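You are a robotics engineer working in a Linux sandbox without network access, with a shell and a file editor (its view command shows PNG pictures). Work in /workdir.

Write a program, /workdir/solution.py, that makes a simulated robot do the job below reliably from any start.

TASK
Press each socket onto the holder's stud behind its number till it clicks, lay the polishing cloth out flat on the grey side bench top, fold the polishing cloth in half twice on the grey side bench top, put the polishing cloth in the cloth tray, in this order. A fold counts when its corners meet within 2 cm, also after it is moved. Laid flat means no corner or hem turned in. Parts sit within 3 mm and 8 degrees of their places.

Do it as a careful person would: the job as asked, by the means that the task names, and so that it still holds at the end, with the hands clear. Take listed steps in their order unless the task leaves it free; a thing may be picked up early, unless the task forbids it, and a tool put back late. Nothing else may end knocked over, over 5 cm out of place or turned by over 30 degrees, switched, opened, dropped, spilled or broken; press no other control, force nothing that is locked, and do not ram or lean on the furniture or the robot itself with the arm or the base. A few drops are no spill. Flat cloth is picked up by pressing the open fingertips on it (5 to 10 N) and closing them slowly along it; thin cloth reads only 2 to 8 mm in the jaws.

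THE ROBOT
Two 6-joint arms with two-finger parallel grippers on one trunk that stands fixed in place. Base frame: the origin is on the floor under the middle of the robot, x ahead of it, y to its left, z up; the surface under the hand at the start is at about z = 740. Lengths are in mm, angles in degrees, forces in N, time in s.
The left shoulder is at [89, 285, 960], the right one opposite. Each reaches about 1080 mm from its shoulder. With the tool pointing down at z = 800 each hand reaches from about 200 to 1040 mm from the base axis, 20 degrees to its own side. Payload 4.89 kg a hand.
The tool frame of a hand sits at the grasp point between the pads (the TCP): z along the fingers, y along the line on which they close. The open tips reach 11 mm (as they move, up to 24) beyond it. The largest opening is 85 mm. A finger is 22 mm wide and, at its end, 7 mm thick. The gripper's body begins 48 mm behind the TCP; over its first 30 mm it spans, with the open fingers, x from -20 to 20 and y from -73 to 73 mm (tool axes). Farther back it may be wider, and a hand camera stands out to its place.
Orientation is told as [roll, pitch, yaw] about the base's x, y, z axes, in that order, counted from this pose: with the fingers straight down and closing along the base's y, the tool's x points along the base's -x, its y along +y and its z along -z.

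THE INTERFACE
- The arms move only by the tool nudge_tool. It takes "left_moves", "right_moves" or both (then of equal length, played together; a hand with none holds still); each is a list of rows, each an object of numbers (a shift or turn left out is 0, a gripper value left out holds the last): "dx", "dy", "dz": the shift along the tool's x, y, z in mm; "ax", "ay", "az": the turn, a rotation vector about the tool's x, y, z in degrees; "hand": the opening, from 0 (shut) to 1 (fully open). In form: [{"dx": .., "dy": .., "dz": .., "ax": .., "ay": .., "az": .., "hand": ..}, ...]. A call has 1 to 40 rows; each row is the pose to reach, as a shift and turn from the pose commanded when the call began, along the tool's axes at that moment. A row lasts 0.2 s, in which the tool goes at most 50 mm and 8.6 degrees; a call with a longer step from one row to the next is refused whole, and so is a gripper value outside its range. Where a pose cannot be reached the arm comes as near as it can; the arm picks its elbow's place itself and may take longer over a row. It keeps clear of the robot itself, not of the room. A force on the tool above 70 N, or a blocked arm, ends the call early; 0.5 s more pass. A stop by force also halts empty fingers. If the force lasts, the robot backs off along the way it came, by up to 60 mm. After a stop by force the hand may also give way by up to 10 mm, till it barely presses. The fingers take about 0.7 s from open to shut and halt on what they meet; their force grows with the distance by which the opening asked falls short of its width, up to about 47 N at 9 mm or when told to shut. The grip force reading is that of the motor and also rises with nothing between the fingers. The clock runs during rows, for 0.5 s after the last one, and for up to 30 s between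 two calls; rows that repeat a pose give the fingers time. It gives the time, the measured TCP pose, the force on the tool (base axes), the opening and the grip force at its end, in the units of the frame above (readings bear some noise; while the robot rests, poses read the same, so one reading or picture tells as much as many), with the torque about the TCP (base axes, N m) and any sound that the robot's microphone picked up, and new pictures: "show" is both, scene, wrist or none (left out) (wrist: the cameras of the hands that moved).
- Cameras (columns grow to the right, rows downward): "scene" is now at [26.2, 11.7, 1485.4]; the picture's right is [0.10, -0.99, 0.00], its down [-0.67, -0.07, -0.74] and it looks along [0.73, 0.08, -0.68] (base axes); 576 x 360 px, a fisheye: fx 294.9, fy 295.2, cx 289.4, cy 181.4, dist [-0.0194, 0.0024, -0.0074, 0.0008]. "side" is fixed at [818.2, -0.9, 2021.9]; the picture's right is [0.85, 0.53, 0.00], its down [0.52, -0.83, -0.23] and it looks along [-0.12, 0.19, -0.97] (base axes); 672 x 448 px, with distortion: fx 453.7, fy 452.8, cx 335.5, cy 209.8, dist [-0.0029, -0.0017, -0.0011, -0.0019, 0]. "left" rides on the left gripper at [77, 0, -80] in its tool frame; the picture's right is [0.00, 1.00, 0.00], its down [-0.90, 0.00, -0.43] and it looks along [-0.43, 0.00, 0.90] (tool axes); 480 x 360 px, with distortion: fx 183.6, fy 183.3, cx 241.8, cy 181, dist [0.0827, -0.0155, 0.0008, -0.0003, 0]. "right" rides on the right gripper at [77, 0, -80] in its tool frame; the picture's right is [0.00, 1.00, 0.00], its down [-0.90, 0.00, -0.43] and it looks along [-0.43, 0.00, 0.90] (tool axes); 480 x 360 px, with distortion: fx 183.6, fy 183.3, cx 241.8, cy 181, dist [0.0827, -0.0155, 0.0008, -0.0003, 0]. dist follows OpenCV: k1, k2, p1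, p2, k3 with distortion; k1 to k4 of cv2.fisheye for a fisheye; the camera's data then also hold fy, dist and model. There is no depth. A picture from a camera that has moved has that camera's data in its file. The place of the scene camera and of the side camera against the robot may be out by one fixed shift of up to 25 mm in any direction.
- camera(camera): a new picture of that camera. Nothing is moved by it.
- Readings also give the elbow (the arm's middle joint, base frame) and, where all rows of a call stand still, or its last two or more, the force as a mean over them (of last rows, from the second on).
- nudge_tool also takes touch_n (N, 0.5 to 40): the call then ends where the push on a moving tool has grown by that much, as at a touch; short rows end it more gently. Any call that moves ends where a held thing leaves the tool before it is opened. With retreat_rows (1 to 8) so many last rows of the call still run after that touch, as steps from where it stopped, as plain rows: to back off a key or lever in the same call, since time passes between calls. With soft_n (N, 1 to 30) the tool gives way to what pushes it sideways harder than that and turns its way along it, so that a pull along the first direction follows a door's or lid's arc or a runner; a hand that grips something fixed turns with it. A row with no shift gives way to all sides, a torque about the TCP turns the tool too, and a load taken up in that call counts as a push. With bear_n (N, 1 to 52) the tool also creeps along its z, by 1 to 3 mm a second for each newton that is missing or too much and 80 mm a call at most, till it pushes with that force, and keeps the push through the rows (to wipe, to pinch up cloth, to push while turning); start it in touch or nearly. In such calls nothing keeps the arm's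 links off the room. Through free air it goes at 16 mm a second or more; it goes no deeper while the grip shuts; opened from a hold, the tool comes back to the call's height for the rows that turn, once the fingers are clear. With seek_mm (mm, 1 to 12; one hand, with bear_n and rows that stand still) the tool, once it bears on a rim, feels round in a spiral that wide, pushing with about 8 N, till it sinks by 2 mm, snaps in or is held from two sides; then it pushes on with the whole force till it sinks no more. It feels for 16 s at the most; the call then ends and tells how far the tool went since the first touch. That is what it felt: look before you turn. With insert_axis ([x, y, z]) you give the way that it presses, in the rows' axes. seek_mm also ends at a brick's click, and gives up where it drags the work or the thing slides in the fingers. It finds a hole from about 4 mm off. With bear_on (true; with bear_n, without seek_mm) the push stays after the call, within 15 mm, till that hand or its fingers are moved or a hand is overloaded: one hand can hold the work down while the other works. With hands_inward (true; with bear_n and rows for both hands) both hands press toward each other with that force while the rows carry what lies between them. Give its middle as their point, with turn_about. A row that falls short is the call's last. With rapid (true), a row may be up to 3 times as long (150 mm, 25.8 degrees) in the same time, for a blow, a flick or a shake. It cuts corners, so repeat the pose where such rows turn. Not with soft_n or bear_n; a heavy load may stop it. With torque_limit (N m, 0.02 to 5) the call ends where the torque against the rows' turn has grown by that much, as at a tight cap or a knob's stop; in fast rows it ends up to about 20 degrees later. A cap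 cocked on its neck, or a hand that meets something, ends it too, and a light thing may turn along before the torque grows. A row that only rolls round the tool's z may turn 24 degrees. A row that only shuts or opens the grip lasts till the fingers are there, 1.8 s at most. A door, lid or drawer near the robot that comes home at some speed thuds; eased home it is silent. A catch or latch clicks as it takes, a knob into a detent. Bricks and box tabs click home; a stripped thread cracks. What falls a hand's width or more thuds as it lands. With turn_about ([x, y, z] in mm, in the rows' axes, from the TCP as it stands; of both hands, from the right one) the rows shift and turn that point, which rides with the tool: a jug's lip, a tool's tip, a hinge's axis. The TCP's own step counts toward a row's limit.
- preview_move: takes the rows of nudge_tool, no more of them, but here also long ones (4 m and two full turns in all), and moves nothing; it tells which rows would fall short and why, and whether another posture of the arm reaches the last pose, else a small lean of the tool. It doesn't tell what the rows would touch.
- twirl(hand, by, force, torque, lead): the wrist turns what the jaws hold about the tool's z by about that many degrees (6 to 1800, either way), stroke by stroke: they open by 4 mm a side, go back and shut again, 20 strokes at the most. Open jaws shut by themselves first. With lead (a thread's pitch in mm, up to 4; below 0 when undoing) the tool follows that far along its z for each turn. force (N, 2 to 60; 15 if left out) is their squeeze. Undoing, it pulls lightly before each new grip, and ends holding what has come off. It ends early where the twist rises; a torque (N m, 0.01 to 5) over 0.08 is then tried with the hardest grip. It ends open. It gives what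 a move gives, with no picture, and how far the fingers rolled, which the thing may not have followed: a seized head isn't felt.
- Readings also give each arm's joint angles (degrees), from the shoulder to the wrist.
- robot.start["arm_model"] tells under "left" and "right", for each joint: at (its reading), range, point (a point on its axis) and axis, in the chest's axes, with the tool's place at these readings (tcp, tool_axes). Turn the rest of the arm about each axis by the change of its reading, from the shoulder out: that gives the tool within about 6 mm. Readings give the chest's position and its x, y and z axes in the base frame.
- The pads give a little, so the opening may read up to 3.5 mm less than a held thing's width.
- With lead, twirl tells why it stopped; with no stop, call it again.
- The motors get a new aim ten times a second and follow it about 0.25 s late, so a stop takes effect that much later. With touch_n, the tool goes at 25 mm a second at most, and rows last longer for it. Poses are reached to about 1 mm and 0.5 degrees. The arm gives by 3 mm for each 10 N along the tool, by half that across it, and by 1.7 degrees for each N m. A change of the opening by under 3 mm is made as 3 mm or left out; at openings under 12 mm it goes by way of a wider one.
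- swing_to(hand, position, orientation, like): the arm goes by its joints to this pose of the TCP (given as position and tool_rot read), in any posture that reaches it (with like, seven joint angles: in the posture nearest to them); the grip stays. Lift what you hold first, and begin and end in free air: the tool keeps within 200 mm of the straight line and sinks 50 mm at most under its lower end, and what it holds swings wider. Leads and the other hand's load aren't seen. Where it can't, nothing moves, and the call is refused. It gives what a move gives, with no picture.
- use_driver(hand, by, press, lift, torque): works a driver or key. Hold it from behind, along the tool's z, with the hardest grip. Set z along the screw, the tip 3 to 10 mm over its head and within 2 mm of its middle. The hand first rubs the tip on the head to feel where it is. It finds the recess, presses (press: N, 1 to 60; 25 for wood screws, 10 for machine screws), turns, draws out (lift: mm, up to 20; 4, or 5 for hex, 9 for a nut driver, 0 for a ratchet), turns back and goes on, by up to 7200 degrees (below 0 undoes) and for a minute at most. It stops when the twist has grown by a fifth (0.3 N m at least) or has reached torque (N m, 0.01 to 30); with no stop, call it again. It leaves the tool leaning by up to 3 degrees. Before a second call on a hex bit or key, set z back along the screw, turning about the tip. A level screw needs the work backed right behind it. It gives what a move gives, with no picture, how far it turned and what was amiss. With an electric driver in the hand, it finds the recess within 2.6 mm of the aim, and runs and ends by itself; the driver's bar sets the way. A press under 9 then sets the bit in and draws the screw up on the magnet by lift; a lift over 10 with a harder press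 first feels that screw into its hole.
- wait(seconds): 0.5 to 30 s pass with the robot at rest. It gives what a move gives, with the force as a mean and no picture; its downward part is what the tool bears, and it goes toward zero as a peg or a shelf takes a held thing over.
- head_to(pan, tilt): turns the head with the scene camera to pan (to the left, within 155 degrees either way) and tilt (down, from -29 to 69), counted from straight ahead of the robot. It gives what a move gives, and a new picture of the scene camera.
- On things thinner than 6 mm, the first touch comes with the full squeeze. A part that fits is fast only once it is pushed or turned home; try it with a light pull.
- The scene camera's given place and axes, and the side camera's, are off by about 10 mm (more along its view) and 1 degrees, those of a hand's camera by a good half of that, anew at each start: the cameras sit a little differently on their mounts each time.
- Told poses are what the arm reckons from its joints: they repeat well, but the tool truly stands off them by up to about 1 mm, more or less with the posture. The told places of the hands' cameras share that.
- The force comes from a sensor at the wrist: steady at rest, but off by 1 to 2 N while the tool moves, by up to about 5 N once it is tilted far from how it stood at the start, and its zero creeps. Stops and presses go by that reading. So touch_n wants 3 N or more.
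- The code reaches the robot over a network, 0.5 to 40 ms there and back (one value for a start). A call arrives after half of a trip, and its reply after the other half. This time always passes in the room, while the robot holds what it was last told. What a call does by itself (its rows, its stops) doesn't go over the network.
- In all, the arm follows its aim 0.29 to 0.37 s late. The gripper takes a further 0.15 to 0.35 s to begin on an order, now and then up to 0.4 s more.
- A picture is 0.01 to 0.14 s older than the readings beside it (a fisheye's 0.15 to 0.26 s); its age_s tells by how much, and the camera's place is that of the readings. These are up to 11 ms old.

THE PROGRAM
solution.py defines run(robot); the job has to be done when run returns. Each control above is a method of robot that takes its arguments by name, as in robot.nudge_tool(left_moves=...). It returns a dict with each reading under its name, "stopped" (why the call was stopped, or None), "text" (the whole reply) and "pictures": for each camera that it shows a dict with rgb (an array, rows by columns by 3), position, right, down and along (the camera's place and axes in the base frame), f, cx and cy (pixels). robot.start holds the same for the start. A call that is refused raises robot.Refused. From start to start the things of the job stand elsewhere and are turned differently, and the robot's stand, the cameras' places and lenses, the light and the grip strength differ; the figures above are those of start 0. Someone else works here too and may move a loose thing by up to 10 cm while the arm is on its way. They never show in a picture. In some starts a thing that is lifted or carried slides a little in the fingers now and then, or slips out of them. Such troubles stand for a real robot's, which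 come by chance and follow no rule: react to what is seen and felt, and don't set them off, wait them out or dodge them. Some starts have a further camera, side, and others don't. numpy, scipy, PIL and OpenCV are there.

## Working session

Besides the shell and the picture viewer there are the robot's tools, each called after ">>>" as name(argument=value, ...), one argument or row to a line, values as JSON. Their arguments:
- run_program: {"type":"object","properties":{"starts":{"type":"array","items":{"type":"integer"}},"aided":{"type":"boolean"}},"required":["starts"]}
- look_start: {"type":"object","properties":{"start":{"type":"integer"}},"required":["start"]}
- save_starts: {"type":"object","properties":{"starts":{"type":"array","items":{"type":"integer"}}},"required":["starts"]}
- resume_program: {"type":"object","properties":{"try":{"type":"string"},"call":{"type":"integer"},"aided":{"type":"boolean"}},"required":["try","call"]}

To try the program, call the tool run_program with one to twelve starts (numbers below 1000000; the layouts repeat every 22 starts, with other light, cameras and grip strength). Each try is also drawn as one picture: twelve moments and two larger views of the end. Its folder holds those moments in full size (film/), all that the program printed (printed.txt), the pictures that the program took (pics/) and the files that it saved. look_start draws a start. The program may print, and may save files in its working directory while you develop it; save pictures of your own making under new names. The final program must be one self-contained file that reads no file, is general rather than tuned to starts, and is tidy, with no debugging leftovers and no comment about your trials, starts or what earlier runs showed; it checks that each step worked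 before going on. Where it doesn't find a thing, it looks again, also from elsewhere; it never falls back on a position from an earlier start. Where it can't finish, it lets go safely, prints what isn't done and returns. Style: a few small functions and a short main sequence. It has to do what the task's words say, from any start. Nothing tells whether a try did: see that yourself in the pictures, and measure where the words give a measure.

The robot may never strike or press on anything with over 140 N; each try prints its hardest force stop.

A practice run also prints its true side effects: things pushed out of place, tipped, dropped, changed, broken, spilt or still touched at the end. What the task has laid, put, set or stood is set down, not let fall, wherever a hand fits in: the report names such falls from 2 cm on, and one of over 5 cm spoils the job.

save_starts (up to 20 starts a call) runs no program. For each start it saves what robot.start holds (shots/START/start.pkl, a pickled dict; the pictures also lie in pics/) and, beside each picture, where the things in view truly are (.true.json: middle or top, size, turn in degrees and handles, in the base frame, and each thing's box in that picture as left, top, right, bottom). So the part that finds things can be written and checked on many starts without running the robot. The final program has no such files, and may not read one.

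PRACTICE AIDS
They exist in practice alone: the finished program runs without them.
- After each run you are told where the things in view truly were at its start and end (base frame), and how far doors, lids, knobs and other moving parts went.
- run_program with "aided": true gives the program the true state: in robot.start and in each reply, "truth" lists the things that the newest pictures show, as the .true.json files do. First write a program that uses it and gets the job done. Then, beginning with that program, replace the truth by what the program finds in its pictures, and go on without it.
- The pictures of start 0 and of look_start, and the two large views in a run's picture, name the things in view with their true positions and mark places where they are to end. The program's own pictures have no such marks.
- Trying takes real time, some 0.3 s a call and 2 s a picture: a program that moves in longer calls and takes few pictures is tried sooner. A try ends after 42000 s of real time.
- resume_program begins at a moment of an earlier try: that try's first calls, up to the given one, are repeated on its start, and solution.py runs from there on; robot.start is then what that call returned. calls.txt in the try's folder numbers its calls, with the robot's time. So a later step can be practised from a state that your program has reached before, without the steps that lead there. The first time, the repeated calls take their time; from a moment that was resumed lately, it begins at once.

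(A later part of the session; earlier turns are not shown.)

```bash
cd /workdir && cat src/f_cloth.py src/g_handle.py && cat solution.py xc.py dev.py
```

```text
# ---------------------------------------------------------------- seeing the bench, the tray and the cloth

SIDE = 335.0
TRAY, RIM = 235.0, 35.0


def yellowness(rgb):
    r, g, b = np.moveaxis(rgb, -1, 0)
    return np.nan_to_num((np.minimum(r, 1.3 * g) - b) / (r + g + b + 20))


def blueness(rgb):
    r, g, b = np.moveaxis(rgb, -1, 0)
    return np.nan_to_num((b - r) / (r + g + b + 20))


class Outline:
    """The outline of a patch, one point a millimetre, anticlockwise."""

    def __init__(self, points):
        ring = ndimage.gaussian_filter1d(points, 1.5, axis=0, mode="wrap")
        if cv2.contourArea(ring.astype(np.float32), True) < 0:
            ring = ring[::-1]
        ring = np.vstack([ring, ring[:1]])
        run = np.concatenate([[0], np.cumsum(np.linalg.norm(np.diff(ring, axis=0), axis=1))])
        self.ring = np.column_stack([np.interp(np.arange(run[-1]), run, ring[:, i]) for i in range(2)])
        moments = cv2.moments(self.ring.astype(np.float32))
        self.area = moments["m00"]
        self.middle = np.array([moments["m10"], moments["m01"]]) / self.area

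    def tips(self, reach=24, widest=135):
        """Pointed places as (place, angle, outward direction)."""
        ahead, back = (np.roll(self.ring, shift, 0) - self.ring for shift in (-reach, reach))
        start = np.degrees(np.arctan2(ahead[:, 1], ahead[:, 0]))
        angle = (np.degrees(np.arctan2(back[:, 1], back[:, 0])) - start) % 360
        sharpest = ndimage.minimum_filter1d(angle, 2 * reach + 1, mode="wrap")
        return [(self.ring[i], angle[i], -heading(start[i] + angle[i] / 2)) for i in np.flatnonzero((angle == sharpest) & (angle < widest))]

    def corners(self):
        """Where lines fitted to its four sides meet: near left, near right, far right, far left."""
        middle, _, yaw = cv2.minAreaRect(self.ring.astype(np.float32))
        lines = []
        for outward in (wrap(yaw, 90) + angle for angle in (90, 180, 270, 0)):
            out, along = (self.ring - middle) @ heading(outward), (self.ring - middle) @ heading(outward + 90)
            side = (out > 0.6 * out.max()) & (abs(along) < 0.8 * along.max())
            slope, offset = np.polyfit(along[side], out[side], 1) if side.sum() > 5 else (0, out.max())
            lines.append([*heading(outward) - slope * heading(outward + 90), offset])
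        pairs = np.array([[lines[i], lines[(i + 1) % 4]] for i in range(4)])
        return middle + np.linalg.solve(pairs[..., :2], pairs[..., 2:])[..., 0]

    def flaws(self):
        """By how much it stands out beyond those four lines, and falls short of them or their corners."""
        corners = self.corners()
        beyond = np.max([(corners[i] - self.ring) @ across(unit(corners[(i + 1) % 4] - corners[i])) for i in range(4)], 0)
        return beyond.max(), max(-beyond.min(), np.linalg.norm(self.ring - corners[:, None], axis=-1).min(1).max() - 3)

    def sides(self):
        """Lengths of the near, right, far and left side."""
        corners = self.corners()
        return np.linalg.norm(np.roll(corners, -1, 0) - corners, axis=1)


def patch(view, z, shade, least):
    """The outline of the largest patch of this shade at that height; None if there is none."""
    chart = Chart(view.place[:2] + (100, 0), (420, 560), z, 1.0)
    layer = view.sample(chart.points, shade(view.rgb))
    if np.count_nonzero(layer > least) < 2500:
        return None
    level = (np.median(layer[layer > least]) + np.median(layer[layer < least])) / 2
    mask = cv2.morphologyEx((layer > min(level, 1.4 * least)).astype(np.uint8), cv2.MORPH_OPEN, np.ones((3, 3), np.uint8))
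    contour = max(cv2.findContours(mask, cv2.RETR_EXTERNAL, cv2.CHAIN_APPROX_NONE)[0], key=cv2.contourArea)
    return Outline(chart.xy(contour[:, 0])) if cv2.contourArea(contour) > 2500 else None


def first_edge(view, start, direction, half):
    """How far from start the bench's plain top ends, along a band of that half width. Cloth and tray are passed over."""
    coloured = (yellowness(view.rgb) > 0.12) | (blueness(view.rgb) > 0.08)
    grey = np.where(ndimage.binary_dilation(coloured, iterations=5), np.nan, np.log(view.rgb.mean(-1) + 10)).astype(np.float32)
    steps = np.arange(0, 500, 0.5)
    points = start + steps[:, None, None] * at(direction, 0) + np.arange(-half, half, 3.0)[:, None] * at(across(direction), 0)
    slope = np.abs(ndimage.gaussian_filter1d(view.sample(points, grey), 4, axis=0, order=1, mode="nearest"))
    strength = np.percentile(np.nan_to_num(slope), 65, axis=1)
    peaks = (strength == ndimage.maximum_filter1d(strength, 25)) & (strength > 0.006)
    dev.log('EDGE',steps[peaks][:3],strength[peaks][:3]*1000,strength[:max(peaks.argmax()-25,1)].max()*1000)
    return steps[peaks.argmax()] if peaks.any() else np.inf


class Bench:
    """The bench top's height and front edge, and the free strip on it from right to left."""

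    def __init__(self, z, front, left, right):
        self.z, self.front, self.left, self.right = z, front, left, right

    def spot(self, depth, margin=200):
        """The place this far behind the front edge that is nearest to straight ahead, with that margin in the strip."""
        return np.array([self.front + depth, min(max(0.0, self.right + margin), self.left - margin)])


def park(arms, bench, *hands):
    arms.go([{hand: (at(bench.spot(90) + (0, 300 * SIDES[hand]), bench.z + 270), tool(-30 * SIDES[hand]), 40) for hand in hands}])


def find_bench(arms, holder):
    """Looks to the right of the holder for the bench's front edge and for where the free top ends on the left."""
    z = holder.z + BENCH
    for back in (150, 230, 70):
        start = holder.pose[:2] - (back, 330)
        view = arms.look(at(start, z + 380), tool(), OPEN)
        front = start[0] + 40 - first_edge(view, at(start + (40, 0), z), -AHEAD, 170)
        if np.isfinite(front):
            free = min(first_edge(view, np.array([front + depth, start[1], z]), heading(90), 40) for depth in range(60, 340, 55))
            return Bench(z, front, start[1] + min(free, 205), start[1] - 200)
    raise Trouble("the bench's front edge was not found")


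def find_tray(arms, bench):
    """Gives the tray's middle and yaw, and the right hand's picture from above it."""
    for guess in ((170, -380), (170, -150), (380, -300), (170, -560)):
        middle = bench.spot(guess[0]) + (0, guess[1])
        for _ in range(3):
            view = arms.look(at(middle + (7, 0), bench.z + 330), tool(), OPEN, "right")
            outline = patch(view, bench.z + RIM, blueness, 0.1)
            if outline is None:
                break
            seen, size, yaw = cv2.minAreaRect(outline.ring.astype(np.float32))
            dev.log('TRAY',np.array(seen),np.array(size),wrap(yaw,90))
            if math.dist(seen, middle) < 35 and np.abs(np.subtract(size, TRAY)).max() < 20:
                return np.array(seen), wrap(yaw, 90), view
            middle = np.array(seen)
    raise Trouble("the cloth tray was not found")


def look_at_cloth(arms, bench):
    """The cloth's outline, from above the free strip or, if it is not there, from beside it."""
    park(arms, bench, "right")
    for shift, lean in ((0, 0), (-50, 30), (150, -10)):
        view = arms.look(at(bench.spot(137) + (0, shift), bench.z + 380), tool(0, 0, -lean), OPEN)
        outline = patch(view, bench.z + 2, yellowness, 0.15)
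        if outline is not None:
            dev.cloth(outline)
            return outline
    raise Trouble("the polishing cloth was not found")


# ---------------------------------------------------------------- handling the tray and the cloth

OVERHANG = 22.0


def leaned(axes, way, degrees):
    """These axes with the wrist leaned in that direction."""
    return turn(at(across(way), 0), degrees) @ axes


def facing(hand, lean):
    """Axes that close along x, with the wrist leaned away from the robot."""
    return leaned(tool(-90 * SIDES[hand]), AHEAD, lean)


def tip_pose(hand, tip, axes, gap):
    """The pose that has the fingertips at tip, with the wrist leaned towards the arm's foot if the reach needs it."""
    foot = np.array([60.0, 420.0 * SIDES[hand], 960.0])
    for degrees in range(0, 60, 2):
        tilted = leaned(axes, unit(foot[:2] - tip[:2]), degrees)
        wrist = tip - 266 * tilted[:, 2] - foot
        outward = tilted[:2, 2] @ unit(wrist[:2])
        if math.hypot(math.sqrt(max(wrist[:2] @ wrist[:2] - 136 ** 2, 0)) - 100 * math.sqrt(1 - outward ** 2), wrist[2] - 100 * outward) < 805:
            break
    return tip - tip_reach(gap) * tilted[:, 2], tilted, gap


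def shift_tray(arms, bench, y):
    """Slides the tray along by its right wall till its middle is at y. Gives its middle and yaw."""
    for tries_left in (3, 2, 1, 0):
        middle, yaw, _ = find_tray(arms, bench)
        if abs(middle[1] - y) < 12 or not tries_left:
            return middle, yaw
        wall = at(middle + heading(yaw - 90) * (TRAY / 2 - 3), bench.z + RIM + 9)
        arms.move("right", wall + 45 * UP, tool(yaw), 32)
        if arms.move("right", wall, step=5, touch_n=6):
            arms.move("right", gap=0)
            if arms.gap("right") > 0.5:
                arms.move("right", wall + (0, y - middle[1], 1), step=15)
        arms.move("right", gap=24)
        arms.move("right", arms.aim["right"][0] + 70 * UP, step=25)


def make_room(arms, bench):
    """Slides the tray to the right till the cloth has room beside it."""
    park(arms, bench, "left")
    middle, yaw, view = find_tray(arms, bench)
    edge = middle[1] - first_edge(view, at(middle, bench.z), heading(-90), 150)
    half = np.abs(heading(yaw)).sum() * TRAY / 2
    goal = min(middle[1], max(bench.left - 470 - half, edge + 110 if np.isfinite(edge) else middle[1] - 40))
    dev.log('ROOM',edge,goal)
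    bench.right = shift_tray(arms, bench, goal)[0][1] + half


def slide(arms, bench, spot, goal, spin):
    """Presses the open right hand on the cloth at spot and slides it, with all its layers, to goal."""
    def above(height):
        return {"right": tip_pose("right", at(spot, bench.z + height), tool(-spin * (abs(spin) > 45)), 80)}
    arms.go([above(110), above(18)], step=30)
    arms.move("right", hold=6, bear_n=6)
    place, axes = arms.aim["right"]
    arms.go([{"right": (place + share * at(goal - spot, 0), turn(UP, share * spin) @ axes, None)} for share in np.linspace(0, 1, 2 + int(abs(spin) / 5))[1:]],
            step=10, hold=1, bear_n=6)
    arms.move("right", arms.aim["right"][0] + 110 * UP, step=30)


def bring_to_edge(arms, bench, outline, y):
    """Slides the cloth till its near hem stands out squarely over the front edge, its middle at y. Gives its corners, or None."""
    for _ in range(4):
        corners = outline.corners()
        near, yaw = corners[:2].mean(0), bearing(corners[0] - corners[1]) - 90
        if np.abs(corners[:2, 0] - bench.front + OVERHANG).max() < 5 and abs(near[1] - y) < 30:
            return corners
        park(arms, bench, "left")
        slide(arms, bench, near + 55 * heading(yaw), np.array([bench.front - OVERHANG + 55, y]), -yaw)
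        outline = look_at_cloth(arms, bench)
    return None


def take_hem(arms, bench, ys):
    """Takes the hem that stands out over the front edge by its faces, at {hand: y}. True if every hand has it."""
    def poses(x, height, gap):
        return {hand: tip_pose(hand, np.array([bench.front + x, y, bench.z + height]) + gap / 2 * facing("left", -42)[:, 1], facing(hand, -42), gap)
                for hand, y in ys.items()}
    arms.go([{hand: ([bench.front + 20, y + 50 * SIDES[hand], bench.z + 200], facing(hand, 0), 80) for hand, y in ys.items()}, poses(-55, 14, 80)])
    arms.go([poses(-6, -41, 80)], step=15, hold=1)
    for _ in range(4):
        shares = [share for share in np.linspace(0, 1, 13)[1:] if 80 * (1 - share) < min(map(arms.gap, ys))]
        if arms.go([poses(-6 + 2 * share, min(-41 + 55 * share, 1), 80 * (1 - share)) for share in shares or [1]], hold=1, show='wrist'):
            break
    dev.log('FACES',[arms.gap(hand) for hand in ys])
    return all(0.5 < arms.gap(hand) < 15 for hand in ys)


def far_edge(arms, bench, expected):
    """Sees the far edge of the cloth whose near hem is lifted. Gives its corners (left, right), from those expected."""
    view = arms.look()
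    shade = yellowness(view.rgb)
    def border(points, outward):
        steps = np.arange(-30, 30, 0.5)
        layer = view.sample(np.array([[at(point + step * outward, bench.z + 2) for point in points] for step in steps]), shade)
        fall = -np.nan_to_num(ndimage.gaussian_filter1d(layer, 3, axis=0, order=1, mode="nearest"))
        seen = fall.max(0) > 0.01
        dev.log('BORDER',steps[fall.argmax(0)],seen.sum())
        return np.median(steps[fall.argmax(0)][seen]) if seen.sum() > 2 else 0.0
    left, right = expected
    ahead = border([left + share * (right - left) for share in np.linspace(0.1, 0.6, 9)], AHEAD)
    aside = border([left + (ahead - back, 0) for back in range(15, 60, 8)], heading(90))
    return expected + (ahead, aside)


def fold(arms, bench, corners):
    """Takes the overhanging hem by its corners and lays it on the far edge."""
    spots = {"left": corners[0, 1] - 16, "right": corners[1, 1] + 16}
    def poses(x, height, lean, gap=0.0, shift=0.0):
        return {hand: tip_pose(hand, np.array([x, y + shift, bench.z + height]), facing(hand, lean), gap) for hand, y in spots.items()}
    length = np.linalg.norm(corners[:2] - corners[:1:-1], axis=1).mean()
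    start = bench.front - 104
    take_hem(arms, bench, spots)
    arms.go([poses(bench.front - 10, 20, -42), poses(start, 25, -42)], step=14, hold=1, show='wrist')
    arms.go([poses(start + 70, 100, -30), poses(start + 165, 115, 0)], step=14)
    far = far_edge(arms, bench, corners[:1:-1] - (110, 0))
    depth = length - (far[:, 0].mean() - start)
    end, shift = far[:, 0].mean() - depth, far[:, 1].mean() - corners[:2, 1].mean()
    dev.log('AIM',far,depth,end,shift,length)
    arms.go([poses(end - 45, 55, 20, 0, shift), poses(end, 14, 25, 0, shift)], step=12, hold=1, show='wrist')
    arms.go([poses(end + 5, 19, 25, 22, shift)], hold=1, show='wrist')
    arms.go([poses(end + 35, 55, 25, 22, shift), poses(end, 130, 0, 22, shift)], step=15)


def stow(arms, bench, corners, tray, yaw):
    """Takes the overhanging crease by its middle and lays the folded cloth in the tray."""
    def pose(spot, height, lean, way, gap=0.0):
        return {"right": tip_pose("right", at(spot, bench.z + height), turn(UP, way) @ facing("right", lean), gap)}
    y, ahead = corners[:2, 1].mean(), heading(yaw)
    park(arms, bench, "left")
    take_hem(arms, bench, {"right": y})
    arms.go([pose((bench.front + x, y), height, lean, 0) for x, height, lean in ((0, 40, -42), (70, 150, -20), (110, 205, 0))]
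            + [pose(tray + 70 * ahead, 205, 0, yaw), pose(tray + 85 * ahead, 160, 0, yaw)], step=16, hold=2, show='wrist')
    arms.go([pose(tray + x * ahead, height, lean, yaw) for x, height, lean in ((80, 142, 0), (10, 90, -10), (-45, 40, -20), (-58, 18, -20))], step=10, show='wrist')
    arms.go([pose(tray - 58 * ahead, 24, -20, yaw, 24)], hold=1)
    arms.go([pose(tray - 86 * ahead, 60, -20, yaw, 24), pose(tray - 76 * ahead, 130, 0, yaw, 24)], step=15)
import sys; sys.path.insert(0,'/workdir')
from xc import *
def run(robot):
    spy,arms,holder,bench=begin(robot)
    make_room(arms,bench); log('STRIP',bench.right,bench.left)
    y=bench.spot(0)[1]
    o=look_at_cloth(arms,bench)
    c=bring_to_edge(arms,bench,o,y)
    fold(arms,bench,c)
    o=look_at_cloth(arms,bench)
    park(arms,bench,'left')
    slide(arms,bench,o.middle,bench.spot(195),90)
    o=look_at_cloth(arms,bench)
    c=bring_to_edge(arms,bench,o,y)
    fold(arms,bench,c)
    o=look_at_cloth(arms,bench)
    c=bring_to_edge(arms,bench,o,y)
    park(arms,bench,'left')
    t,yaw,_=find_tray(arms,bench)
    stow(arms,bench,c,t,yaw)
    t,yaw,v=find_tray(arms,bench)
    dev.cloth(patch(v,bench.z+8,yellowness,0.15))
# cloth experiments (dev)
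import dev
from dev import log
dev.load(globals())
def begin(robot):
    spy=dev.Spy(robot); arms=Arms(spy)
    arms.move('right',[520,-420,1030],tool(),OPEN)
    holder=find_holder(arms,740); feel_plate(arms,holder); log('CAL',calibrate(arms,holder),arms.mount,holder.z)
    bench=find_bench(arms,holder); log('BENCH',bench.z,bench.front,bench.left)
    return spy,arms,holder,bench
import os,re,time,pickle,glob,json,sys,traceback
import numpy as np, cv2
def load(ns,parts='*'):
    for f in sorted(glob.glob('/workdir/src/*.py')):
        exec(compile(open(f).read(),f,'exec'),ns)
def start_no(): return int(re.search(r'start(\d+)',os.getcwd()).group(1))
LOG=None
def log(*a):
    global LOG
    if LOG is None: LOG=open('log.txt','a',buffering=1)
    print(*[np.round(x,1).tolist() if isinstance(x,(np.ndarray,float)) else x for x in a],file=LOG)
KNOWN=re.compile(r"^(time|(left|right)_(position|tool_rot|contact_force|moment|finger_gap|grasp_force|joint angles|elbow)|chest|head pan|(left|right) joints allow|taken|(left|right)_mean force)")
class Spy:
    def __init__(s,robot): globals()['SPY']=s; s.r=robot; s.start=robot.start; s.Refused=robot.Refused; s.n=0; s.truth=robot.start.get('truth'); s.pics=[]
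    def __getattr__(s,name):
        def call(**kw):
            t=time.time(); r=getattr(s.r,name)(**kw); s.n+=1
            if name=='preview_move': log(f'#{s.n} preview',r['text'][:150]); return r
            who=[f.name for f in traceback.extract_stack()[:-1] if '/src/' in f.filename and f.name not in('go','move')][-1:]
            line=f"#{s.n} {name[:6]} {''.join(who)} t={r.get('time')} ({time.time()-t:.0f}s)"
            for h in ('left','right'):
                if h+'_moves' in kw:
                    line+=f" {h[0].upper()}{np.round(r[h+'_position'],1).tolist()} r{np.round(r[h+'_tool_rot']).astype(int).tolist()} F{r[h+'_contact_force']} g{r[h+'_finger_gap']}/{r[h+'_grasp_force']:.0f}".replace(', ',',')
            line+=''.join(f' {k}={v}' for k,v in kw.items() if not k.endswith('moves'))
            line+=' '+' | '.join(l[:230] for l in r['text'].split('\n') if l and not KNOWN.match(l))
            log(line)
            if r.get('pictures'):
                s.truth=r.get('truth',s.truth)
                if s.truth:
                    c=[t for t in s.truth if t['name']=='polishing cloth']
                    if c and getattr(s.r,'x',1) and s.__dict__.get('lastc')!=c[0]['own_corners']:
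                        s.lastc=c[0]['own_corners']; log('    CLOTH',np.array(c[0]['own_corners']).astype(int).tolist(),str(c[0]['lies_open']),c[0]['top_z'])
                for c,p in r['pictures'].items():
                    pickle.dump(dict(p,truth=r.get('truth'),reading={k:v for k,v in r.items() if k not in('pictures','truth','text')}),open(f'p{s.n:03d}_{c}.pkl','wb'))
            return r
        return call
    def thing(s,name): return [t for t in s.truth if t['name']==name][0]
class AidedBench:
    def __init__(s,spy):
        b=np.array(spy.thing('grey side bench top')['top']); s.z=740.; s.front=b[0]-327.5; s.left=b[1]+150; s.right=b[1]-540
        s.spread=np.array([s.front+190,s.left-205])
def aided_tray(ns,arms,spy,bench):
    t=spy.thing('cloth tray inside'); c=np.array(t['top'][:2]); n=ns['heading'](-90+ns['wrap'](t['yaw']+90,90))
    R=ns['tool'](ns['wrap'](ns['bearing'](n)+90,180)); p=c+n*115; at=ns['at']; q=p+[0,bench.right+125-c[1]]
    arms.go([{'right':(at(p,860),R,35)},{'right':(at(p,783),R,35)}])
    arms.move('right',gap=0,show='wrist')
    arms.move('right',at(q,784),step=20)
    arms.move('right',gap=35); arms.move('right',at(q,880))
def run_no(): return int(os.path.basename(os.getcwd())[:3])
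def snap(spy,name='left'):
    return spy.camera(camera=name)
SPY=None
def cloth(o):
    log('OUTLINE',SPY.n if SPY else '',f'area {o.area/335**2:.3f}',o.corners(),'sides',o.sides(),'flaws',np.array(o.flaws()))
    if SPY and SPY.truth:
        c=[t for t in SPY.truth if t['name']=='polishing cloth']
        if c:
            c=np.array(c[0]['own_corners']); log('CORNERS',[round(float(np.linalg.norm(c[i]-c[j]))) for i,j in ((0,1),(1,2),(2,3),(3,0),(0,2),(1,3))])
```

```bash
cd /workdir && cat src/c_holder.py src/d_sockets.py src/e_fit.py
```

```text
# ---------------------------------------------------------------- the holder

# Middles of the number labels on the holder's plate; each stud stands straight behind its label.
LABELS = {**{number: (12.0, y) for number, y in zip((10, 11, 12, 13, 14, 15), np.linspace(105, -105, 6))},
          **{number: (-50.0, y) for number, y in zip((17, 19, 21, 22, 24), np.linspace(102, -102, 5))}}
STUD_BEHIND = 28.0
# Heights of the bench top, the pan's floor and the studs' tops, counted from the plate.
BENCH, PAN, STUD = -12.0, -8.0, 10.0
# The left hand closes along x and leans to the right, which keeps its forearm off the wall beside the bench.
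LEANED = turn([1, 0, 0], 28) @ tool(-90)


def tint(rgb):
    """A colour without its brightness."""
    return rgb / (rgb.sum(-1, keepdims=True) + 1e-6)


def paint(samples):
    """The ground colour among samples of a patch with dark print on it."""
    samples = samples.reshape(-1, 3)
    samples = samples[np.isfinite(samples[:, 0])]
    if len(samples) == 0:
        return np.zeros(3)
    bright = samples.max(1)
    return np.median(samples[bright >= np.median(bright)], 0)


def find_labels(view, z):
    """Label-sized bright patches as (middle, direction of the long side, colour)."""
    chart = Chart(view.place[:2], min(1.3 * (view.place[2] - z), 420), z, 0.6)
    rgb = view.sample(chart.points)
    bright = np.nan_to_num(rgb.max(-1), nan=255)
    ground = cv2.morphologyEx(cv2.GaussianBlur(bright, (0, 0), 2), cv2.MORPH_OPEN, np.ones((45, 45), np.uint8))
    labels = []
    for ratio in (1.45, 1.22):
        mask = cv2.morphologyEx((bright > ratio * ground + 8).astype(np.uint8), cv2.MORPH_CLOSE, np.ones((5, 5), np.uint8))
        for contour in cv2.findContours(mask, cv2.RETR_LIST, cv2.CHAIN_APPROX_NONE)[0]:
            hull = cv2.convexHull(contour)
            box = cv2.minAreaRect(hull)
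            short, long = np.sort(box[1]) * chart.cell
            moments = cv2.moments(hull)
            if 15 < short < 23 and 27.5 < long < 37 and moments["m00"] > 0.86 * box[1][0] * box[1][1]:
                corners = chart.xy(cv2.boxPoints(box))
                middle = chart.xy(np.array([moments["m10"], moments["m01"]]) / moments["m00"])
                side = max(corners[1] - corners[0], corners[2] - corners[1], key=np.linalg.norm)
                if all(math.dist(middle, label[0]) > 8 for label in labels):
                    labels.append((middle, bearing(side), paint(rgb[cv2.fillConvexPoly(np.zeros_like(mask), hull, 1) > 0])))
    return labels


class Holder:
    """Where the holder stands, and the colours of its labels."""

    def __init__(self, z):
        self.z = z
        self.pose = None
        self.colours = {}

    def place(self, local, pose=None):
        x, y, yaw = self.pose if pose is None else pose
        return np.array([x, y]) + local[0] * heading(yaw) + local[1] * heading(yaw + 90)

    def stud(self, number):
        return self.place(np.add(LABELS[number], (STUD_BEHIND, 0)))

    def covers(self, xy, margin=0.0):
        return np.all([abs((xy[..., :2] - self.pose[:2]) @ heading(self.pose[2] + angle)) < half + margin for angle, half in ((0, 62), (90, 126))], 0)

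    def off_wall(self, spot):
        return np.minimum(spot, (np.inf, self.pose[1] + 140))

    def match(self, view, least):
        """Fits the holder to the labels in a picture. Gives {number: label}, empty if too few fit."""
        labels = find_labels(view, self.z)
        slack = 0.03 if self.colours else 0.12
        best = (0, None, {})
        for (first, second), (one, other) in itertools.product(itertools.combinations(labels, 2), itertools.permutations(LABELS, 2)):
            span, local = second[0] - first[0], np.subtract(LABELS[other], LABELS[one])
            yaw, scale = wrap(bearing(span) - bearing(local)), math.hypot(*span) / math.hypot(*local)
            if abs(scale - 1) < slack and abs(wrap(first[1] - yaw - 90, 180)) < 8 and math.hypot(*local) > 45:
                pose = np.append((first[0] + second[0]) / 2 - self.place(np.add(LABELS[one], LABELS[other]) * scale / 2, (0, 0, yaw)), yaw)
                pairs = self._pair(labels, pose, scale)
                best = max(best, (sum(label[3] for label in pairs.values()), pose, pairs), key=lambda fit: fit[0])
        _, pose, pairs = best
        if len(pairs) < least:
            return {}
        def misses(pose):
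            return np.concatenate([self.place(LABELS[number], pose) - label[0] for number, label in pairs.items()])
        self.pose = optimize.least_squares(misses, pose, loss="soft_l1", f_scale=0.4).x
        return pairs

    def _pair(self, labels, pose, scale):
        """The labels that lie where this pose has them, each with how well it does."""
        places = np.array([self.place(np.multiply(local, scale), pose) for local in LABELS.values()])
        off = np.linalg.norm(places[:, None] - [label[0] for label in labels], axis=-1)
        return {number: (*labels[row.argmin()], 1 - (row.min() / 7) ** 2) for number, row in zip(LABELS, off) if row.min() < 5
                and (number not in self.colours or np.abs(tint(labels[row.argmin()][2]) - tint(self.colours[number])).max() < 0.06)}


def find_holder(arms, z):
    holder = Holder(z - BENCH)
    for height, spot in itertools.product((230, 300), ((770, 280), (770, 100), (900, 280), (620, 250), (770, -100))):
        pairs = holder.match(arms.look(at(spot, z + height), tool(), OPEN), 9)
        if pairs:
            return holder
    raise Trouble("the socket holder was not found")


def calibrate(arms, holder):
    """Finds how the left camera sits on its hand, from views of the labels; notes their colours."""
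    views = []
    for x, y, height, axes in ((0, 0, 150, tool()), (0, 0, 140, tool(70)), (10, -70, 90, tool()), (0, -40, 140, tool(-70)),
                               (-60, -100, 80, LEANED), (40, -80, 70, LEANED), (-20, -40, 110, LEANED)):
        view = arms.look(at(holder.pose[:2] + (x, y), holder.z + height), axes, OPEN)
        pairs = holder.match(view, 6)
        views.append((view, {number: view.project(at(label[0], holder.z)[None])[0] for number, label in pairs.items()}, holder.pose, pairs))
    views = [seen for seen in views if seen[1]]
    def misses(x):
        return np.concatenate([(view.remount(x[:6]).project(np.array([at(holder.place(LABELS[number], x[6:]), holder.z) for number in pixels]))
                                - list(pixels.values())).ravel() for view, pixels, _, _ in views])
    if len(views) < 5:
        return False
    fit = optimize.least_squares(misses, np.append(arms.mount, holder.pose))
    if fit.fun.std() > 1.0:
        return False
    arms.mount, holder.pose = fit.x[:6], fit.x[6:]
    holder.colours = {number: np.median([pairs[number][2] for *_, pairs in views if number in pairs], 0) for number in LABELS}
    holder.fit = fit
    return True


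def feel_plate(arms, holder):
    """Touches a label with the shut fingers to learn the plate's height."""
    spot = holder.place(LABELS[21])
    axes = tool(wrap(holder.pose[2] + 90, 180))
    arms.move("left", at(spot, holder.z + 45), axes, 0, hold=3)
    if arms.move("left", at(spot, holder.z + 5), step=2, touch_n=4):
        raise Trouble("the holder's plate was not felt")
    holder.z = arms.pose("left")[0][2] - tip_reach(0) + 0.3 * arms.force("left")[2]
    arms.move("left", at(spot, holder.z + 80))


# ---------------------------------------------------------------- seeing the sockets

TALL = 38.0
CIRCLE = np.array([at(heading(angle), 0) for angle in range(0, 360, 10)])


def top_radius(number):
    return 0.59 * number + 1.85


def foot_radius(number):
    return max(top_radius(number), 11.0)


def rim_contrast(view, tops, number):
    """How much brighter than its surround a rim of this socket's size is, about each of the given middles."""
    radii = top_radius(number) + np.array([-1.1, 1.3])
    wall, outside = np.moveaxis(view.sample(tops[:, None, None] + radii[:, None, None] * CIRCLE).min(-1), 1, 0)
    return np.clip(np.nan_to_num((wall - outside) / (wall + 10)), -0.2, 0.2).mean(-1)


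def fit_rim(view, top, number, within=2.0):
    """Fits a circle to the edge of the socket's top near the given place. Gives its middle, and how much of it fits (0 to 1)."""
    tops = Chart(top, within, top[2], 0.8).points.reshape(-1, 3)
    top = tops[rim_contrast(view, tops, number).argmax()]
    radii = top_radius(number) + np.arange(-2.5, 2.6, 0.2)
    grey = np.nan_to_num(view.sample(top + radii[:, None, None] * CIRCLE).min(-1)) + 10
    fall = -ndimage.gaussian_filter1d(grey, 2, axis=0, order=1, mode="nearest")
    edge = radii[fall.argmax(0)] - top_radius(number)
    sharp = fall.max(0) / grey.mean(0) > 0.012
    terms = np.column_stack([CIRCLE[:, :2], np.ones(len(CIRCLE))])
    circle = np.zeros(3)
    for spread in (1.0, 0.6, 0.4, 0.4):
        weights = sharp / (1 + ((edge - terms @ circle) / spread) ** 4) + 1e-3
        circle = np.linalg.lstsq(terms * weights[:, None], edge * weights, rcond=None)[0]
    return top + at(circle, 0), weights.mean() * (abs(circle[2]) < 0.7)


def band_colour(view, top, number):
    facing = bearing(view.place - top)
    return paint(view.sample(np.array([[at(top[:2] + heading(facing + angle) * foot_radius(number), top[2] - depth)
                                        for angle in range(-55, 56, 5)] for depth in range(24, 33)])))


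def standing_socket(view, holder, number, floor):
    """The likeliest place of this socket, standing on that floor, as (score, top, None). From 1 on, it is there."""
    z = floor + TALL
    chart = Chart(view.place[:2], 1.1 * (view.place[2] - z), z, 0.7)
    grey = np.log(np.nan_to_num(view.sample(chart.points).min(-1)) + 20)
    radius = np.hypot(*np.mgrid[-30:31, -30:31]) * chart.cell
    wall, outside = (np.exp(-((radius - top_radius(number) - step) / 0.9) ** 2) for step in (-1.1, 1.3))
    response = cv2.filter2D(grey, -1, wall / wall.sum() - outside / outside.sum())
    peaks = np.argwhere(response == ndimage.maximum_filter(response, 7))
    tops = chart.points[tuple(peaks[np.argsort(-response[tuple(peaks.T)])[:400]].T)]
    best = (0.0, None, None)
    for top in tops[np.argsort(-rim_contrast(view, tops, number))[:12]]:
        stain = np.abs(tint(band_colour(view, top, number)) - tint(holder.colours[number])).sum()
        if stain < 0.2 and holder.covers(top) == (floor == holder.z) and math.dist(top[:2], view.place[:2]) > 0.2 * (view.place[2] - z):
            top, share = fit_rim(view, top, number)
            best = max(best, ((share - stain) / 0.65, top, None), key=lambda seen: seen[0])
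    return best


def hidden_by(view, points, tops):
    """Which of these level points the standing sockets, given as (number, top), hide."""
    hidden = np.zeros(points.shape[:2], bool)
    for (number, top), depth in itertools.product(tops, range(0, 39, 4)):
        scale = (view.place[2] - points[0, 0, 2]) / (view.place[2] - top[2] + depth)
        middle = view.place[:2] + (top - view.place)[:2] * scale
        hidden |= np.linalg.norm(points[..., :2] - middle, axis=-1) < foot_radius(number) * scale + 5
    return hidden


def lying_socket(view, holder, number, tops, spread=0.8):
    """The likeliest place of this socket on its side as (score, middle, bearing of its open end). From 1 on, it is there."""
    r = foot_radius(number)
    chart = Chart(view.place[:2], spread * (view.place[2] - holder.z), holder.z + PAN + r, 1.0)
    rgb = view.sample(chart.points)
    bright = np.nan_to_num(rgb.max(-1))
    slopes = [cv2.Sobel(np.log(bright + 20), -1, dx, 1 - dx) for dx in (0, 1)]
    stain = np.nan_to_num(np.abs(tint(rgb) - tint(holder.colours[number])).sum(-1), nan=1)
    inked = (bright < 0.6 * cv2.morphologyEx(bright, cv2.MORPH_CLOSE, np.ones((7, 7), np.uint8))).astype(np.float32)
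    alike = cv2.morphologyEx(np.exp(-(stain / 0.15) ** 2).astype(np.float32), cv2.MORPH_CLOSE, np.ones((5, 5), np.uint8))
    free = ~hidden_by(view, chart.points, tops) & (cv2.blur(bright, (25, 25)) > 0.6 * np.median(bright[bright > 0]))
    on_holder = holder.covers(chart.points, 12)
    scale = np.where(on_holder, 0.5, 0.62) * free
    grid = np.moveaxis(np.mgrid[-28:29, -28:29], 0, -1)
    best = (0.0, None, None)
    for angle in range(0, 360, 6):
        u, v = grid @ heading(angle), grid @ heading(angle + 90)
        def mean(layer, zone):
            return cv2.filter2D(layer, -1, (zone / zone.sum()).astype(np.float32))
        lengthwise, crosswise = (np.minimum(np.abs(slopes[0] * c + slopes[1] * s), 1.0).astype(np.float32)
                                 for c, s in (heading(angle), heading(angle + 90)))
        width = np.where(u > 2, top_radius(number), r)
        band, body = (u > -15) & (u < -2) & (abs(v) < r - 1), (u > 3) & (u < 17) & (abs(v) < width - 1)
        around = (u > -22) & (u < 8) & (abs(v) < r + 6) & ((u < -17) | (u > 1) | (abs(v) > r + 1))
        flanks = np.minimum(*(mean(crosswise - lengthwise, (abs(u) < 17) & (abs(side * v - width) < 1.2)) for side in (1, -1)))
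        ends = np.minimum(*(mean(lengthwise, (abs(u - end) < 2.2) & (abs(v) < width - 3)) for end in (-19, 19)))
        score = (mean(alike, band) - 0.7 * mean(alike, around) + flanks + ends + mean(crosswise - 2 * lengthwise, body)
                 + 3 * np.minimum(mean(inked, band), 0.1) - 3 * mean(inked, body)) * scale
        if score.max() > best[0]:
            best = (score.max(), chart.points[np.unravel_index(score.argmax(), score.shape)], angle)
    return best


def search(arms, holder, numbers, known, last=None):
    """Looks for sockets where one was last and before the holder, then all round. Gives {number: (place, bearing if lying)}."""
    before = [holder.place(spot) for spot in ((-220, -170), (-120, -90), (-220, -10), (-120, 50))]
    around = [holder.place((x, y)) for x, side in ((-260, 1), (-130, -1), (0, 1), (120, -1)) for y in (-390, -260, -130, 0, 130)[::side]]
    near = [] if last is None else [last[:2] + (-45, -90), last[:2] + (45, -20)]
    found = {}
    def note(number, sightings):
        score, *where = max(sightings, key=lambda seen: seen[0])
        dev.log('SEEN',number,score*100,*where) if where[1] is not None or score<1 else 0
        if score >= 1:
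            found[number] = where
    for spots in (near + before, around):
        if len(found) < len(numbers):
            views = [arms.look(at(holder.off_wall(spot), holder.z + 95), LEANED, 60) for spot in spots]
            for number in set(numbers) - set(found):
                note(number, (standing_socket(view, holder, number, holder.z + floor) for view in views for floor in (PAN, 0)))
            for number in set(numbers) - set(found):
                note(number, (lying_socket(view, holder, number, known + standing(found)) for view in views))
    return found


def standing(loose):
    return [(number, place) for number, (place, lying) in loose.items() if lying is None]


# ---------------------------------------------------------------- handling the sockets

GRIP_YAWS = (0, 15, -15, 30, -30, 45, -45, 65, -65, 90)


def obstacles(holder, loose, fitted):
    """Sockets as (place, radius)."""
    return ([(place[:2], foot_radius(number) if lying is None else 22.0) for number, (place, lying) in loose.items()]
            + [(holder.stud(number), foot_radius(number)) for number in fitted])


def low_way(start, end, circles, leftmost):
    """Corners of a short way that keeps out of the circles; None if there is none."""
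    nodes = [start, end] + [middle + heading(angle) * (radius + 4) for middle, radius in circles for angle in range(0, 360, 45)]
    nodes = np.array(nodes[:2] + [node for node in nodes[2:] if node[1] < leftmost])
    steps = nodes[None] - nodes[:, None]
    lengths = np.linalg.norm(steps, axis=-1) + 1e-3
    free = np.ones(lengths.shape, bool)
    for middle, radius in circles:
        share = np.clip(((middle - nodes[:, None]) * steps).sum(-1) / lengths ** 2, 0, 1)
        free &= np.linalg.norm(nodes[:, None] + share[..., None] * steps - middle, axis=-1) > radius
    total, onward = csgraph.dijkstra((lengths + 5) * free, indices=1, return_predecessors=True)
    if total[0] > 3 * lengths[0, 1] + 200:
        return None
    way = [onward[0]]
    while way[-1] != 1:
        way.append(onward[way[-1]])
    return nodes[way]


def holds(arms, number):
    return abs(arms.gap("left") - 2 * foot_radius(number)) < 4


def carry(arms, holder, number, held, goal, axes, others, slid=0):
    """Takes the held socket to above goal, low between the others where there is room. held is its top in the hand's axes."""
    place, now = arms.aim["left"]
    start = (place + now @ held)[:2]
    circles = [(middle, radius + foot_radius(number) + 14) for middle, radius in others]
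    studs = [(stud, foot_radius(number) + 6) for stud in map(holder.stud, LABELS) if min(math.dist(stud, start), math.dist(stud, goal)) > 26]
    way = low_way(start, goal, circles + studs, holder.pose[1] + 150)
    low = holder.z + STUD + 7 + TALL + slid
    z = low if way is not None else low + 31
    tops = [at(corner, z) for corner in ([goal] if way is None else way)] + [at(goal, low)] * (way is None)
    legs = [{"left": (at(start, z) - now @ held, None, None)}] + [{"left": (top - axes @ held, axes, None)} for top in tops]
    return arms.go(legs, step=24, hold=1) and holds(arms, number)


def let_go(arms, number):
    for _ in range(3):
        if arms.gap("left") < 2 or arms.move("left", gap=2 * foot_radius(number) + 11):
            break
    arms.move("left", arms.aim["left"][0] + 65 * UP, step=25)


def set_down(arms, number, depth=45):
    arms.move("left", arms.aim["left"][0] - depth * UP, step=2.5, touch_n=4)
    let_go(arms, number)


def grip_at(arms, number, place, axes, spare=12):
    """Comes down to this pose and closes on the socket. If it is not there, lets go and goes up again."""
    arms.move("left", place + 36 * UP, axes, 2 * foot_radius(number) + spare, step=25, hold=1)
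    if arms.move("left", place, step=5, touch_n=6) or arms.pose("left")[0][2] < place[2] + 7:
        arms.move("left", gap=0)
    if holds(arms, number):
        return True
    let_go(arms, number)
    return False


def top_in_hand(arms, number, held):
    """Sees the held socket's top near where it is expected. Gives it in the hand's axes, and the picture."""
    view = View(arms.robot.camera(camera="left")["pictures"]["left"], arms.mount)
    place, axes = arms.pose("left")
    return axes.T @ (fit_rim(view, place + axes @ held, number, 5)[0] - place), view


def take(arms, holder, number, top, loose, fitted):
    """Grips a standing socket, and notes where its neighbours are by now. Gives its top in the hand's axes, or None."""
    def room(yaw):
        fingers = [top[:2] + side * heading(yaw) * (foot_radius(number) + 9) + heading(yaw + 90) * along for side in (1, -1) for along in (-15, -4, 7)]
        return min([12] + [math.dist(finger, middle) - radius for finger in fingers for middle, radius in obstacles(holder, loose, fitted)])
    yaw = max(GRIP_YAWS, key=room)
    axes = turn(UP, yaw) @ LEANED
    offset = -13 * UP - 11.5 * axes[:, 2]
    views = [arms.look(top + offset + (shift, 0, 59), axes, 2 * foot_radius(number) + 12) for shift in (-70, 0)]
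    for other, _ in standing(loose):
        score, *where = max((standing_socket(view, holder, other, holder.z + PAN) for view in views), key=lambda seen: seen[0])
        if score >= 1.2 and math.dist(where[0][:2], loose[other][0][:2]) > 5:
            loose[other] = where
    pairs = [[fit_rim(view, at(top, holder.z + floor + TALL), number, 8) for view in views] for floor in ((0,) if holder.covers(top) else (BENCH, PAN))]
    (first, one), (second, other) = min(pairs, key=lambda pair: math.dist(pair[0][0], pair[1][0]))
    dev.log('TAKE',first,second,one*100,other*100,yaw)
    if min(one, other) < 0.45 or math.dist(first, second) > 4 or room(yaw) < min(4, max(map(room, GRIP_YAWS))):
        return None
    top = (first + second) / 2
    if not grip_at(arms, number, at(top, max(top[2] - 3, holder.z + PAN + TALL)) + offset, axes):
        return None
    place, axes = arms.pose("left")
    return top_in_hand(arms, number, axes.T @ (top - place))[0]


def press_top(arms, holder, number, spot):
    """Presses a socket that has started on its stud with the fingertips' lower edge. True if it clicks, or sits home already."""
    axes = turn(UP, holder.pose[2]) @ LEANED
    gap = max(1.1 * number - 6, 4)
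    home = at(spot, holder.z + TALL) - tip_reach(gap) * axes[:, 2] + 11 * axes[:, 0]
    arms.move("left", home + 50 * UP, axes, gap, hold=2)
    arms.move("left", home + 22 * UP)
    arms.move("left", home - 25 * UP, step=4.5, touch_n=40)
    clicked, height = arms.heard("snap"), arms.pose("left")[0][2] - home[2]
    dev.log('TOP40',clicked,height)
    if not clicked and 1.6 < height < 7:
        arms.move("left", home + (height - 26) * UP, step=3, hold=2)
        clicked = arms.heard("snap")
        dev.log('TOP60',clicked,height,arms.force('left'))
    arms.move("left", home + 55 * UP)
    return clicked or abs(height) < 1.6


def feel_for_stud(arms):
    """Lowers the held socket and feels round with it. True if it has started on a stud."""
    arms.move("left", arms.aim["left"][0] - 20 * UP, step=2, touch_n=4)
    z=arms.pose("left")[0]
    arms.move("left", hold=2, bear_n=15, seek_mm=4, insert_axis=(arms.aim["left"][1].T @ -UP).tolist())
    dev.log('PROBE',arms.pose("left")[0]-z,arms.heard('it sank'))
    return arms.heard("it sank") or arms.heard("snap")


def press_on(arms, holder, number, held):
    """Lets go of a socket that has started on its stud and presses it home; if it jams, eases it and presses again."""
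    for tries_left in (2, 1, 0):
        place, axes = arms.pose("left")
        clicked = arms.heard("snap")
        let_go(arms, number)
        if clicked or press_top(arms, holder, number, place + axes @ held):
            return True
        if not tries_left or not grip_at(arms, number, place, axes):
            return False
        feel_for_stud(arms)


def fit(arms, holder, number, top, loose, fitted):
    """Takes a standing socket to its stud and presses it on. True if it clicked."""
    if math.dist(top[:2], holder.stud(number)) < 3:
        return press_top(arms, holder, number, top)
    held = take(arms, holder, number, top, loose, fitted)
    if held is None:
        return False
    others = obstacles(holder, loose, fitted)
    grip = arms.aim["left"][1]
    lookout = holder.place((-81, min(LABELS[number][1], 10)))
    if carry(arms, holder, number, held, lookout, turn(UP, holder.pose[2]) @ LEANED, others):
        seen, view = top_in_hand(arms, number, held)
        ok=holder.match(view, 3)
        dev.log('HELD',seen-held,len(ok))
        if (math.dist(seen, held) < 1.5 and carry(arms, holder, number, seen, holder.stud(number), turn(UP, holder.pose[2]) @ LEANED, others)
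                and feel_for_stud(arms)):
            return press_on(arms, holder, number, seen)
    dev.log('BACK',arms.gap('left'))
    if arms.gap("left") > 8:
        carry(arms, holder, number, held, top[:2], grip, others, slid=0 if holds(arms, number) else 18)
        set_down(arms, number, 65)
    else:
        let_go(arms, number)
    return False


def grip_lying(arms, number, middle, axes):
    """Closes the hand across a lying socket, the fingertips just above what it lies on."""
    lowest = 11 * abs(axes[2, 0]) + (foot_radius(number) + 17) * abs(axes[2, 1])
    place = middle - axes[:, 2] * (tip_reach(30) - (foot_radius(number) - 2 - lowest) / -axes[2, 2])
    arms.go([{"left": (place + 110 * UP, tool(), None)}, {"left": (None, axes, None)}])
    return grip_at(arms, number, place, axes, 20)


def swing_socket(arms, number, middle, goal, spin, height):
    """Lifts the gripped socket's middle to that height, turns it by spin on the way to above goal, and sets it down."""
    place, axes = arms.aim["left"]
    legs = []
    for share in np.linspace(0, 1, 7):
        part = Rotation.from_rotvec(share * Rotation.from_matrix(spin).as_rotvec()).as_matrix()
        legs.append({"left": (at(middle[:2] + share * (goal - middle[:2]), height) + part @ (place - middle), part @ axes, None)})
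    arms.go(legs, step=20)
    if holds(arms, number):
        set_down(arms, number, height - middle[2] + 15)
    else:
        let_go(arms, number)


def right_up(arms, holder, number, middle, spot, known):
    """Lays a lying socket at the free spot with its open end to the robot; if it lies so and there is room, stands it up.

    False if no socket lies there."""
    view = arms.look(at(holder.off_wall(middle[:2] + (0, -45)), holder.z + 60), LEANED, OPEN)
    score, seen, open_end = lying_socket(view, holder, number, known, 0.5)
    dev.log('LYING',number,score*100,seen,open_end)
    if score < 0.9 or math.dist(seen, middle) > 25:
        return False
    middle = seen + UP * -PAN * holder.covers(seen)
    crowded = any(not holder.covers(top) and math.dist(top[:2], spot) < 130 for _, top in known)
    yaw = wrap(open_end - 180)
    if not crowded and abs(yaw) < 30 and math.dist(middle[:2], spot) < 40:
        if grip_lying(arms, number, middle + 4 * at(heading(yaw), 0), tool(yaw, -35)):
            spin = turn(UP, -90 - yaw) @ turn(at(heading(yaw + 90), 0), 90)
            swing_socket(arms, number, middle, spot + (0, 40), spin, holder.z + 32)
        return True
    grip, spin = (yaw, -yaw) if abs(yaw) < 135 else (wrap(yaw + 180), -math.copysign(90, yaw))
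    lean = 0 if middle[1] < holder.pose[1] + 40 else 12 + 16 * abs(heading(open_end)[1])
    if grip_lying(arms, number, middle + 4 * at(heading(yaw), 0), turn([1, 0, 0], lean) @ tool(grip)):
        swing_socket(arms, number, middle, spot, turn(UP, spin), holder.z + (62 if crowded or holder.covers(middle) else 36))
    return True


def fit_sockets(arms, holder):
    """Gives the numbers of the sockets that could not be fitted."""
    fitted, tries, blanks = [], dict.fromkeys(LABELS, 0), []
    def known():
        return [(number, at(holder.stud(number), holder.z + TALL)) for number in fitted] + blanks
    def wanted():
        return [number for number in LABELS if number not in fitted and tries[number] < 9]
    def urgency(number):
        place, lying = loose[number]
        return lying is None or holder.covers(place, 35), holder.covers(place, 35), -tries[number] // 3, LABELS[number][0], round(place[0] / 50)
    loose = search(arms, holder, wanted(), known())
    if not loose:
        return list(LABELS)
    homes = {number: place[:2] for number, (place, _) in loose.items()}
    clearing = np.mean(list(homes.values()), 0) - (0, 40)
    while loose:
        number = max(loose, key=urgency)
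        tries[number] += 1
        place, lying = loose.pop(number)
        dev.log('NEXT',number,place,lying)
        if lying is None and fit(arms, holder, number, place, loose, fitted):
            fitted.append(number)
            if loose:
                continue
        elif lying is not None:
            spot = homes.get(number, clearing) if standing(loose) else clearing
            if not right_up(arms, holder, number, place, spot, known() + standing(loose)):
                blanks.append((number, place + 15 * UP))
        loose = search(arms, holder, wanted(), known(), arms.pose("left")[0])
    return [number for number in LABELS if number not in fitted]
```

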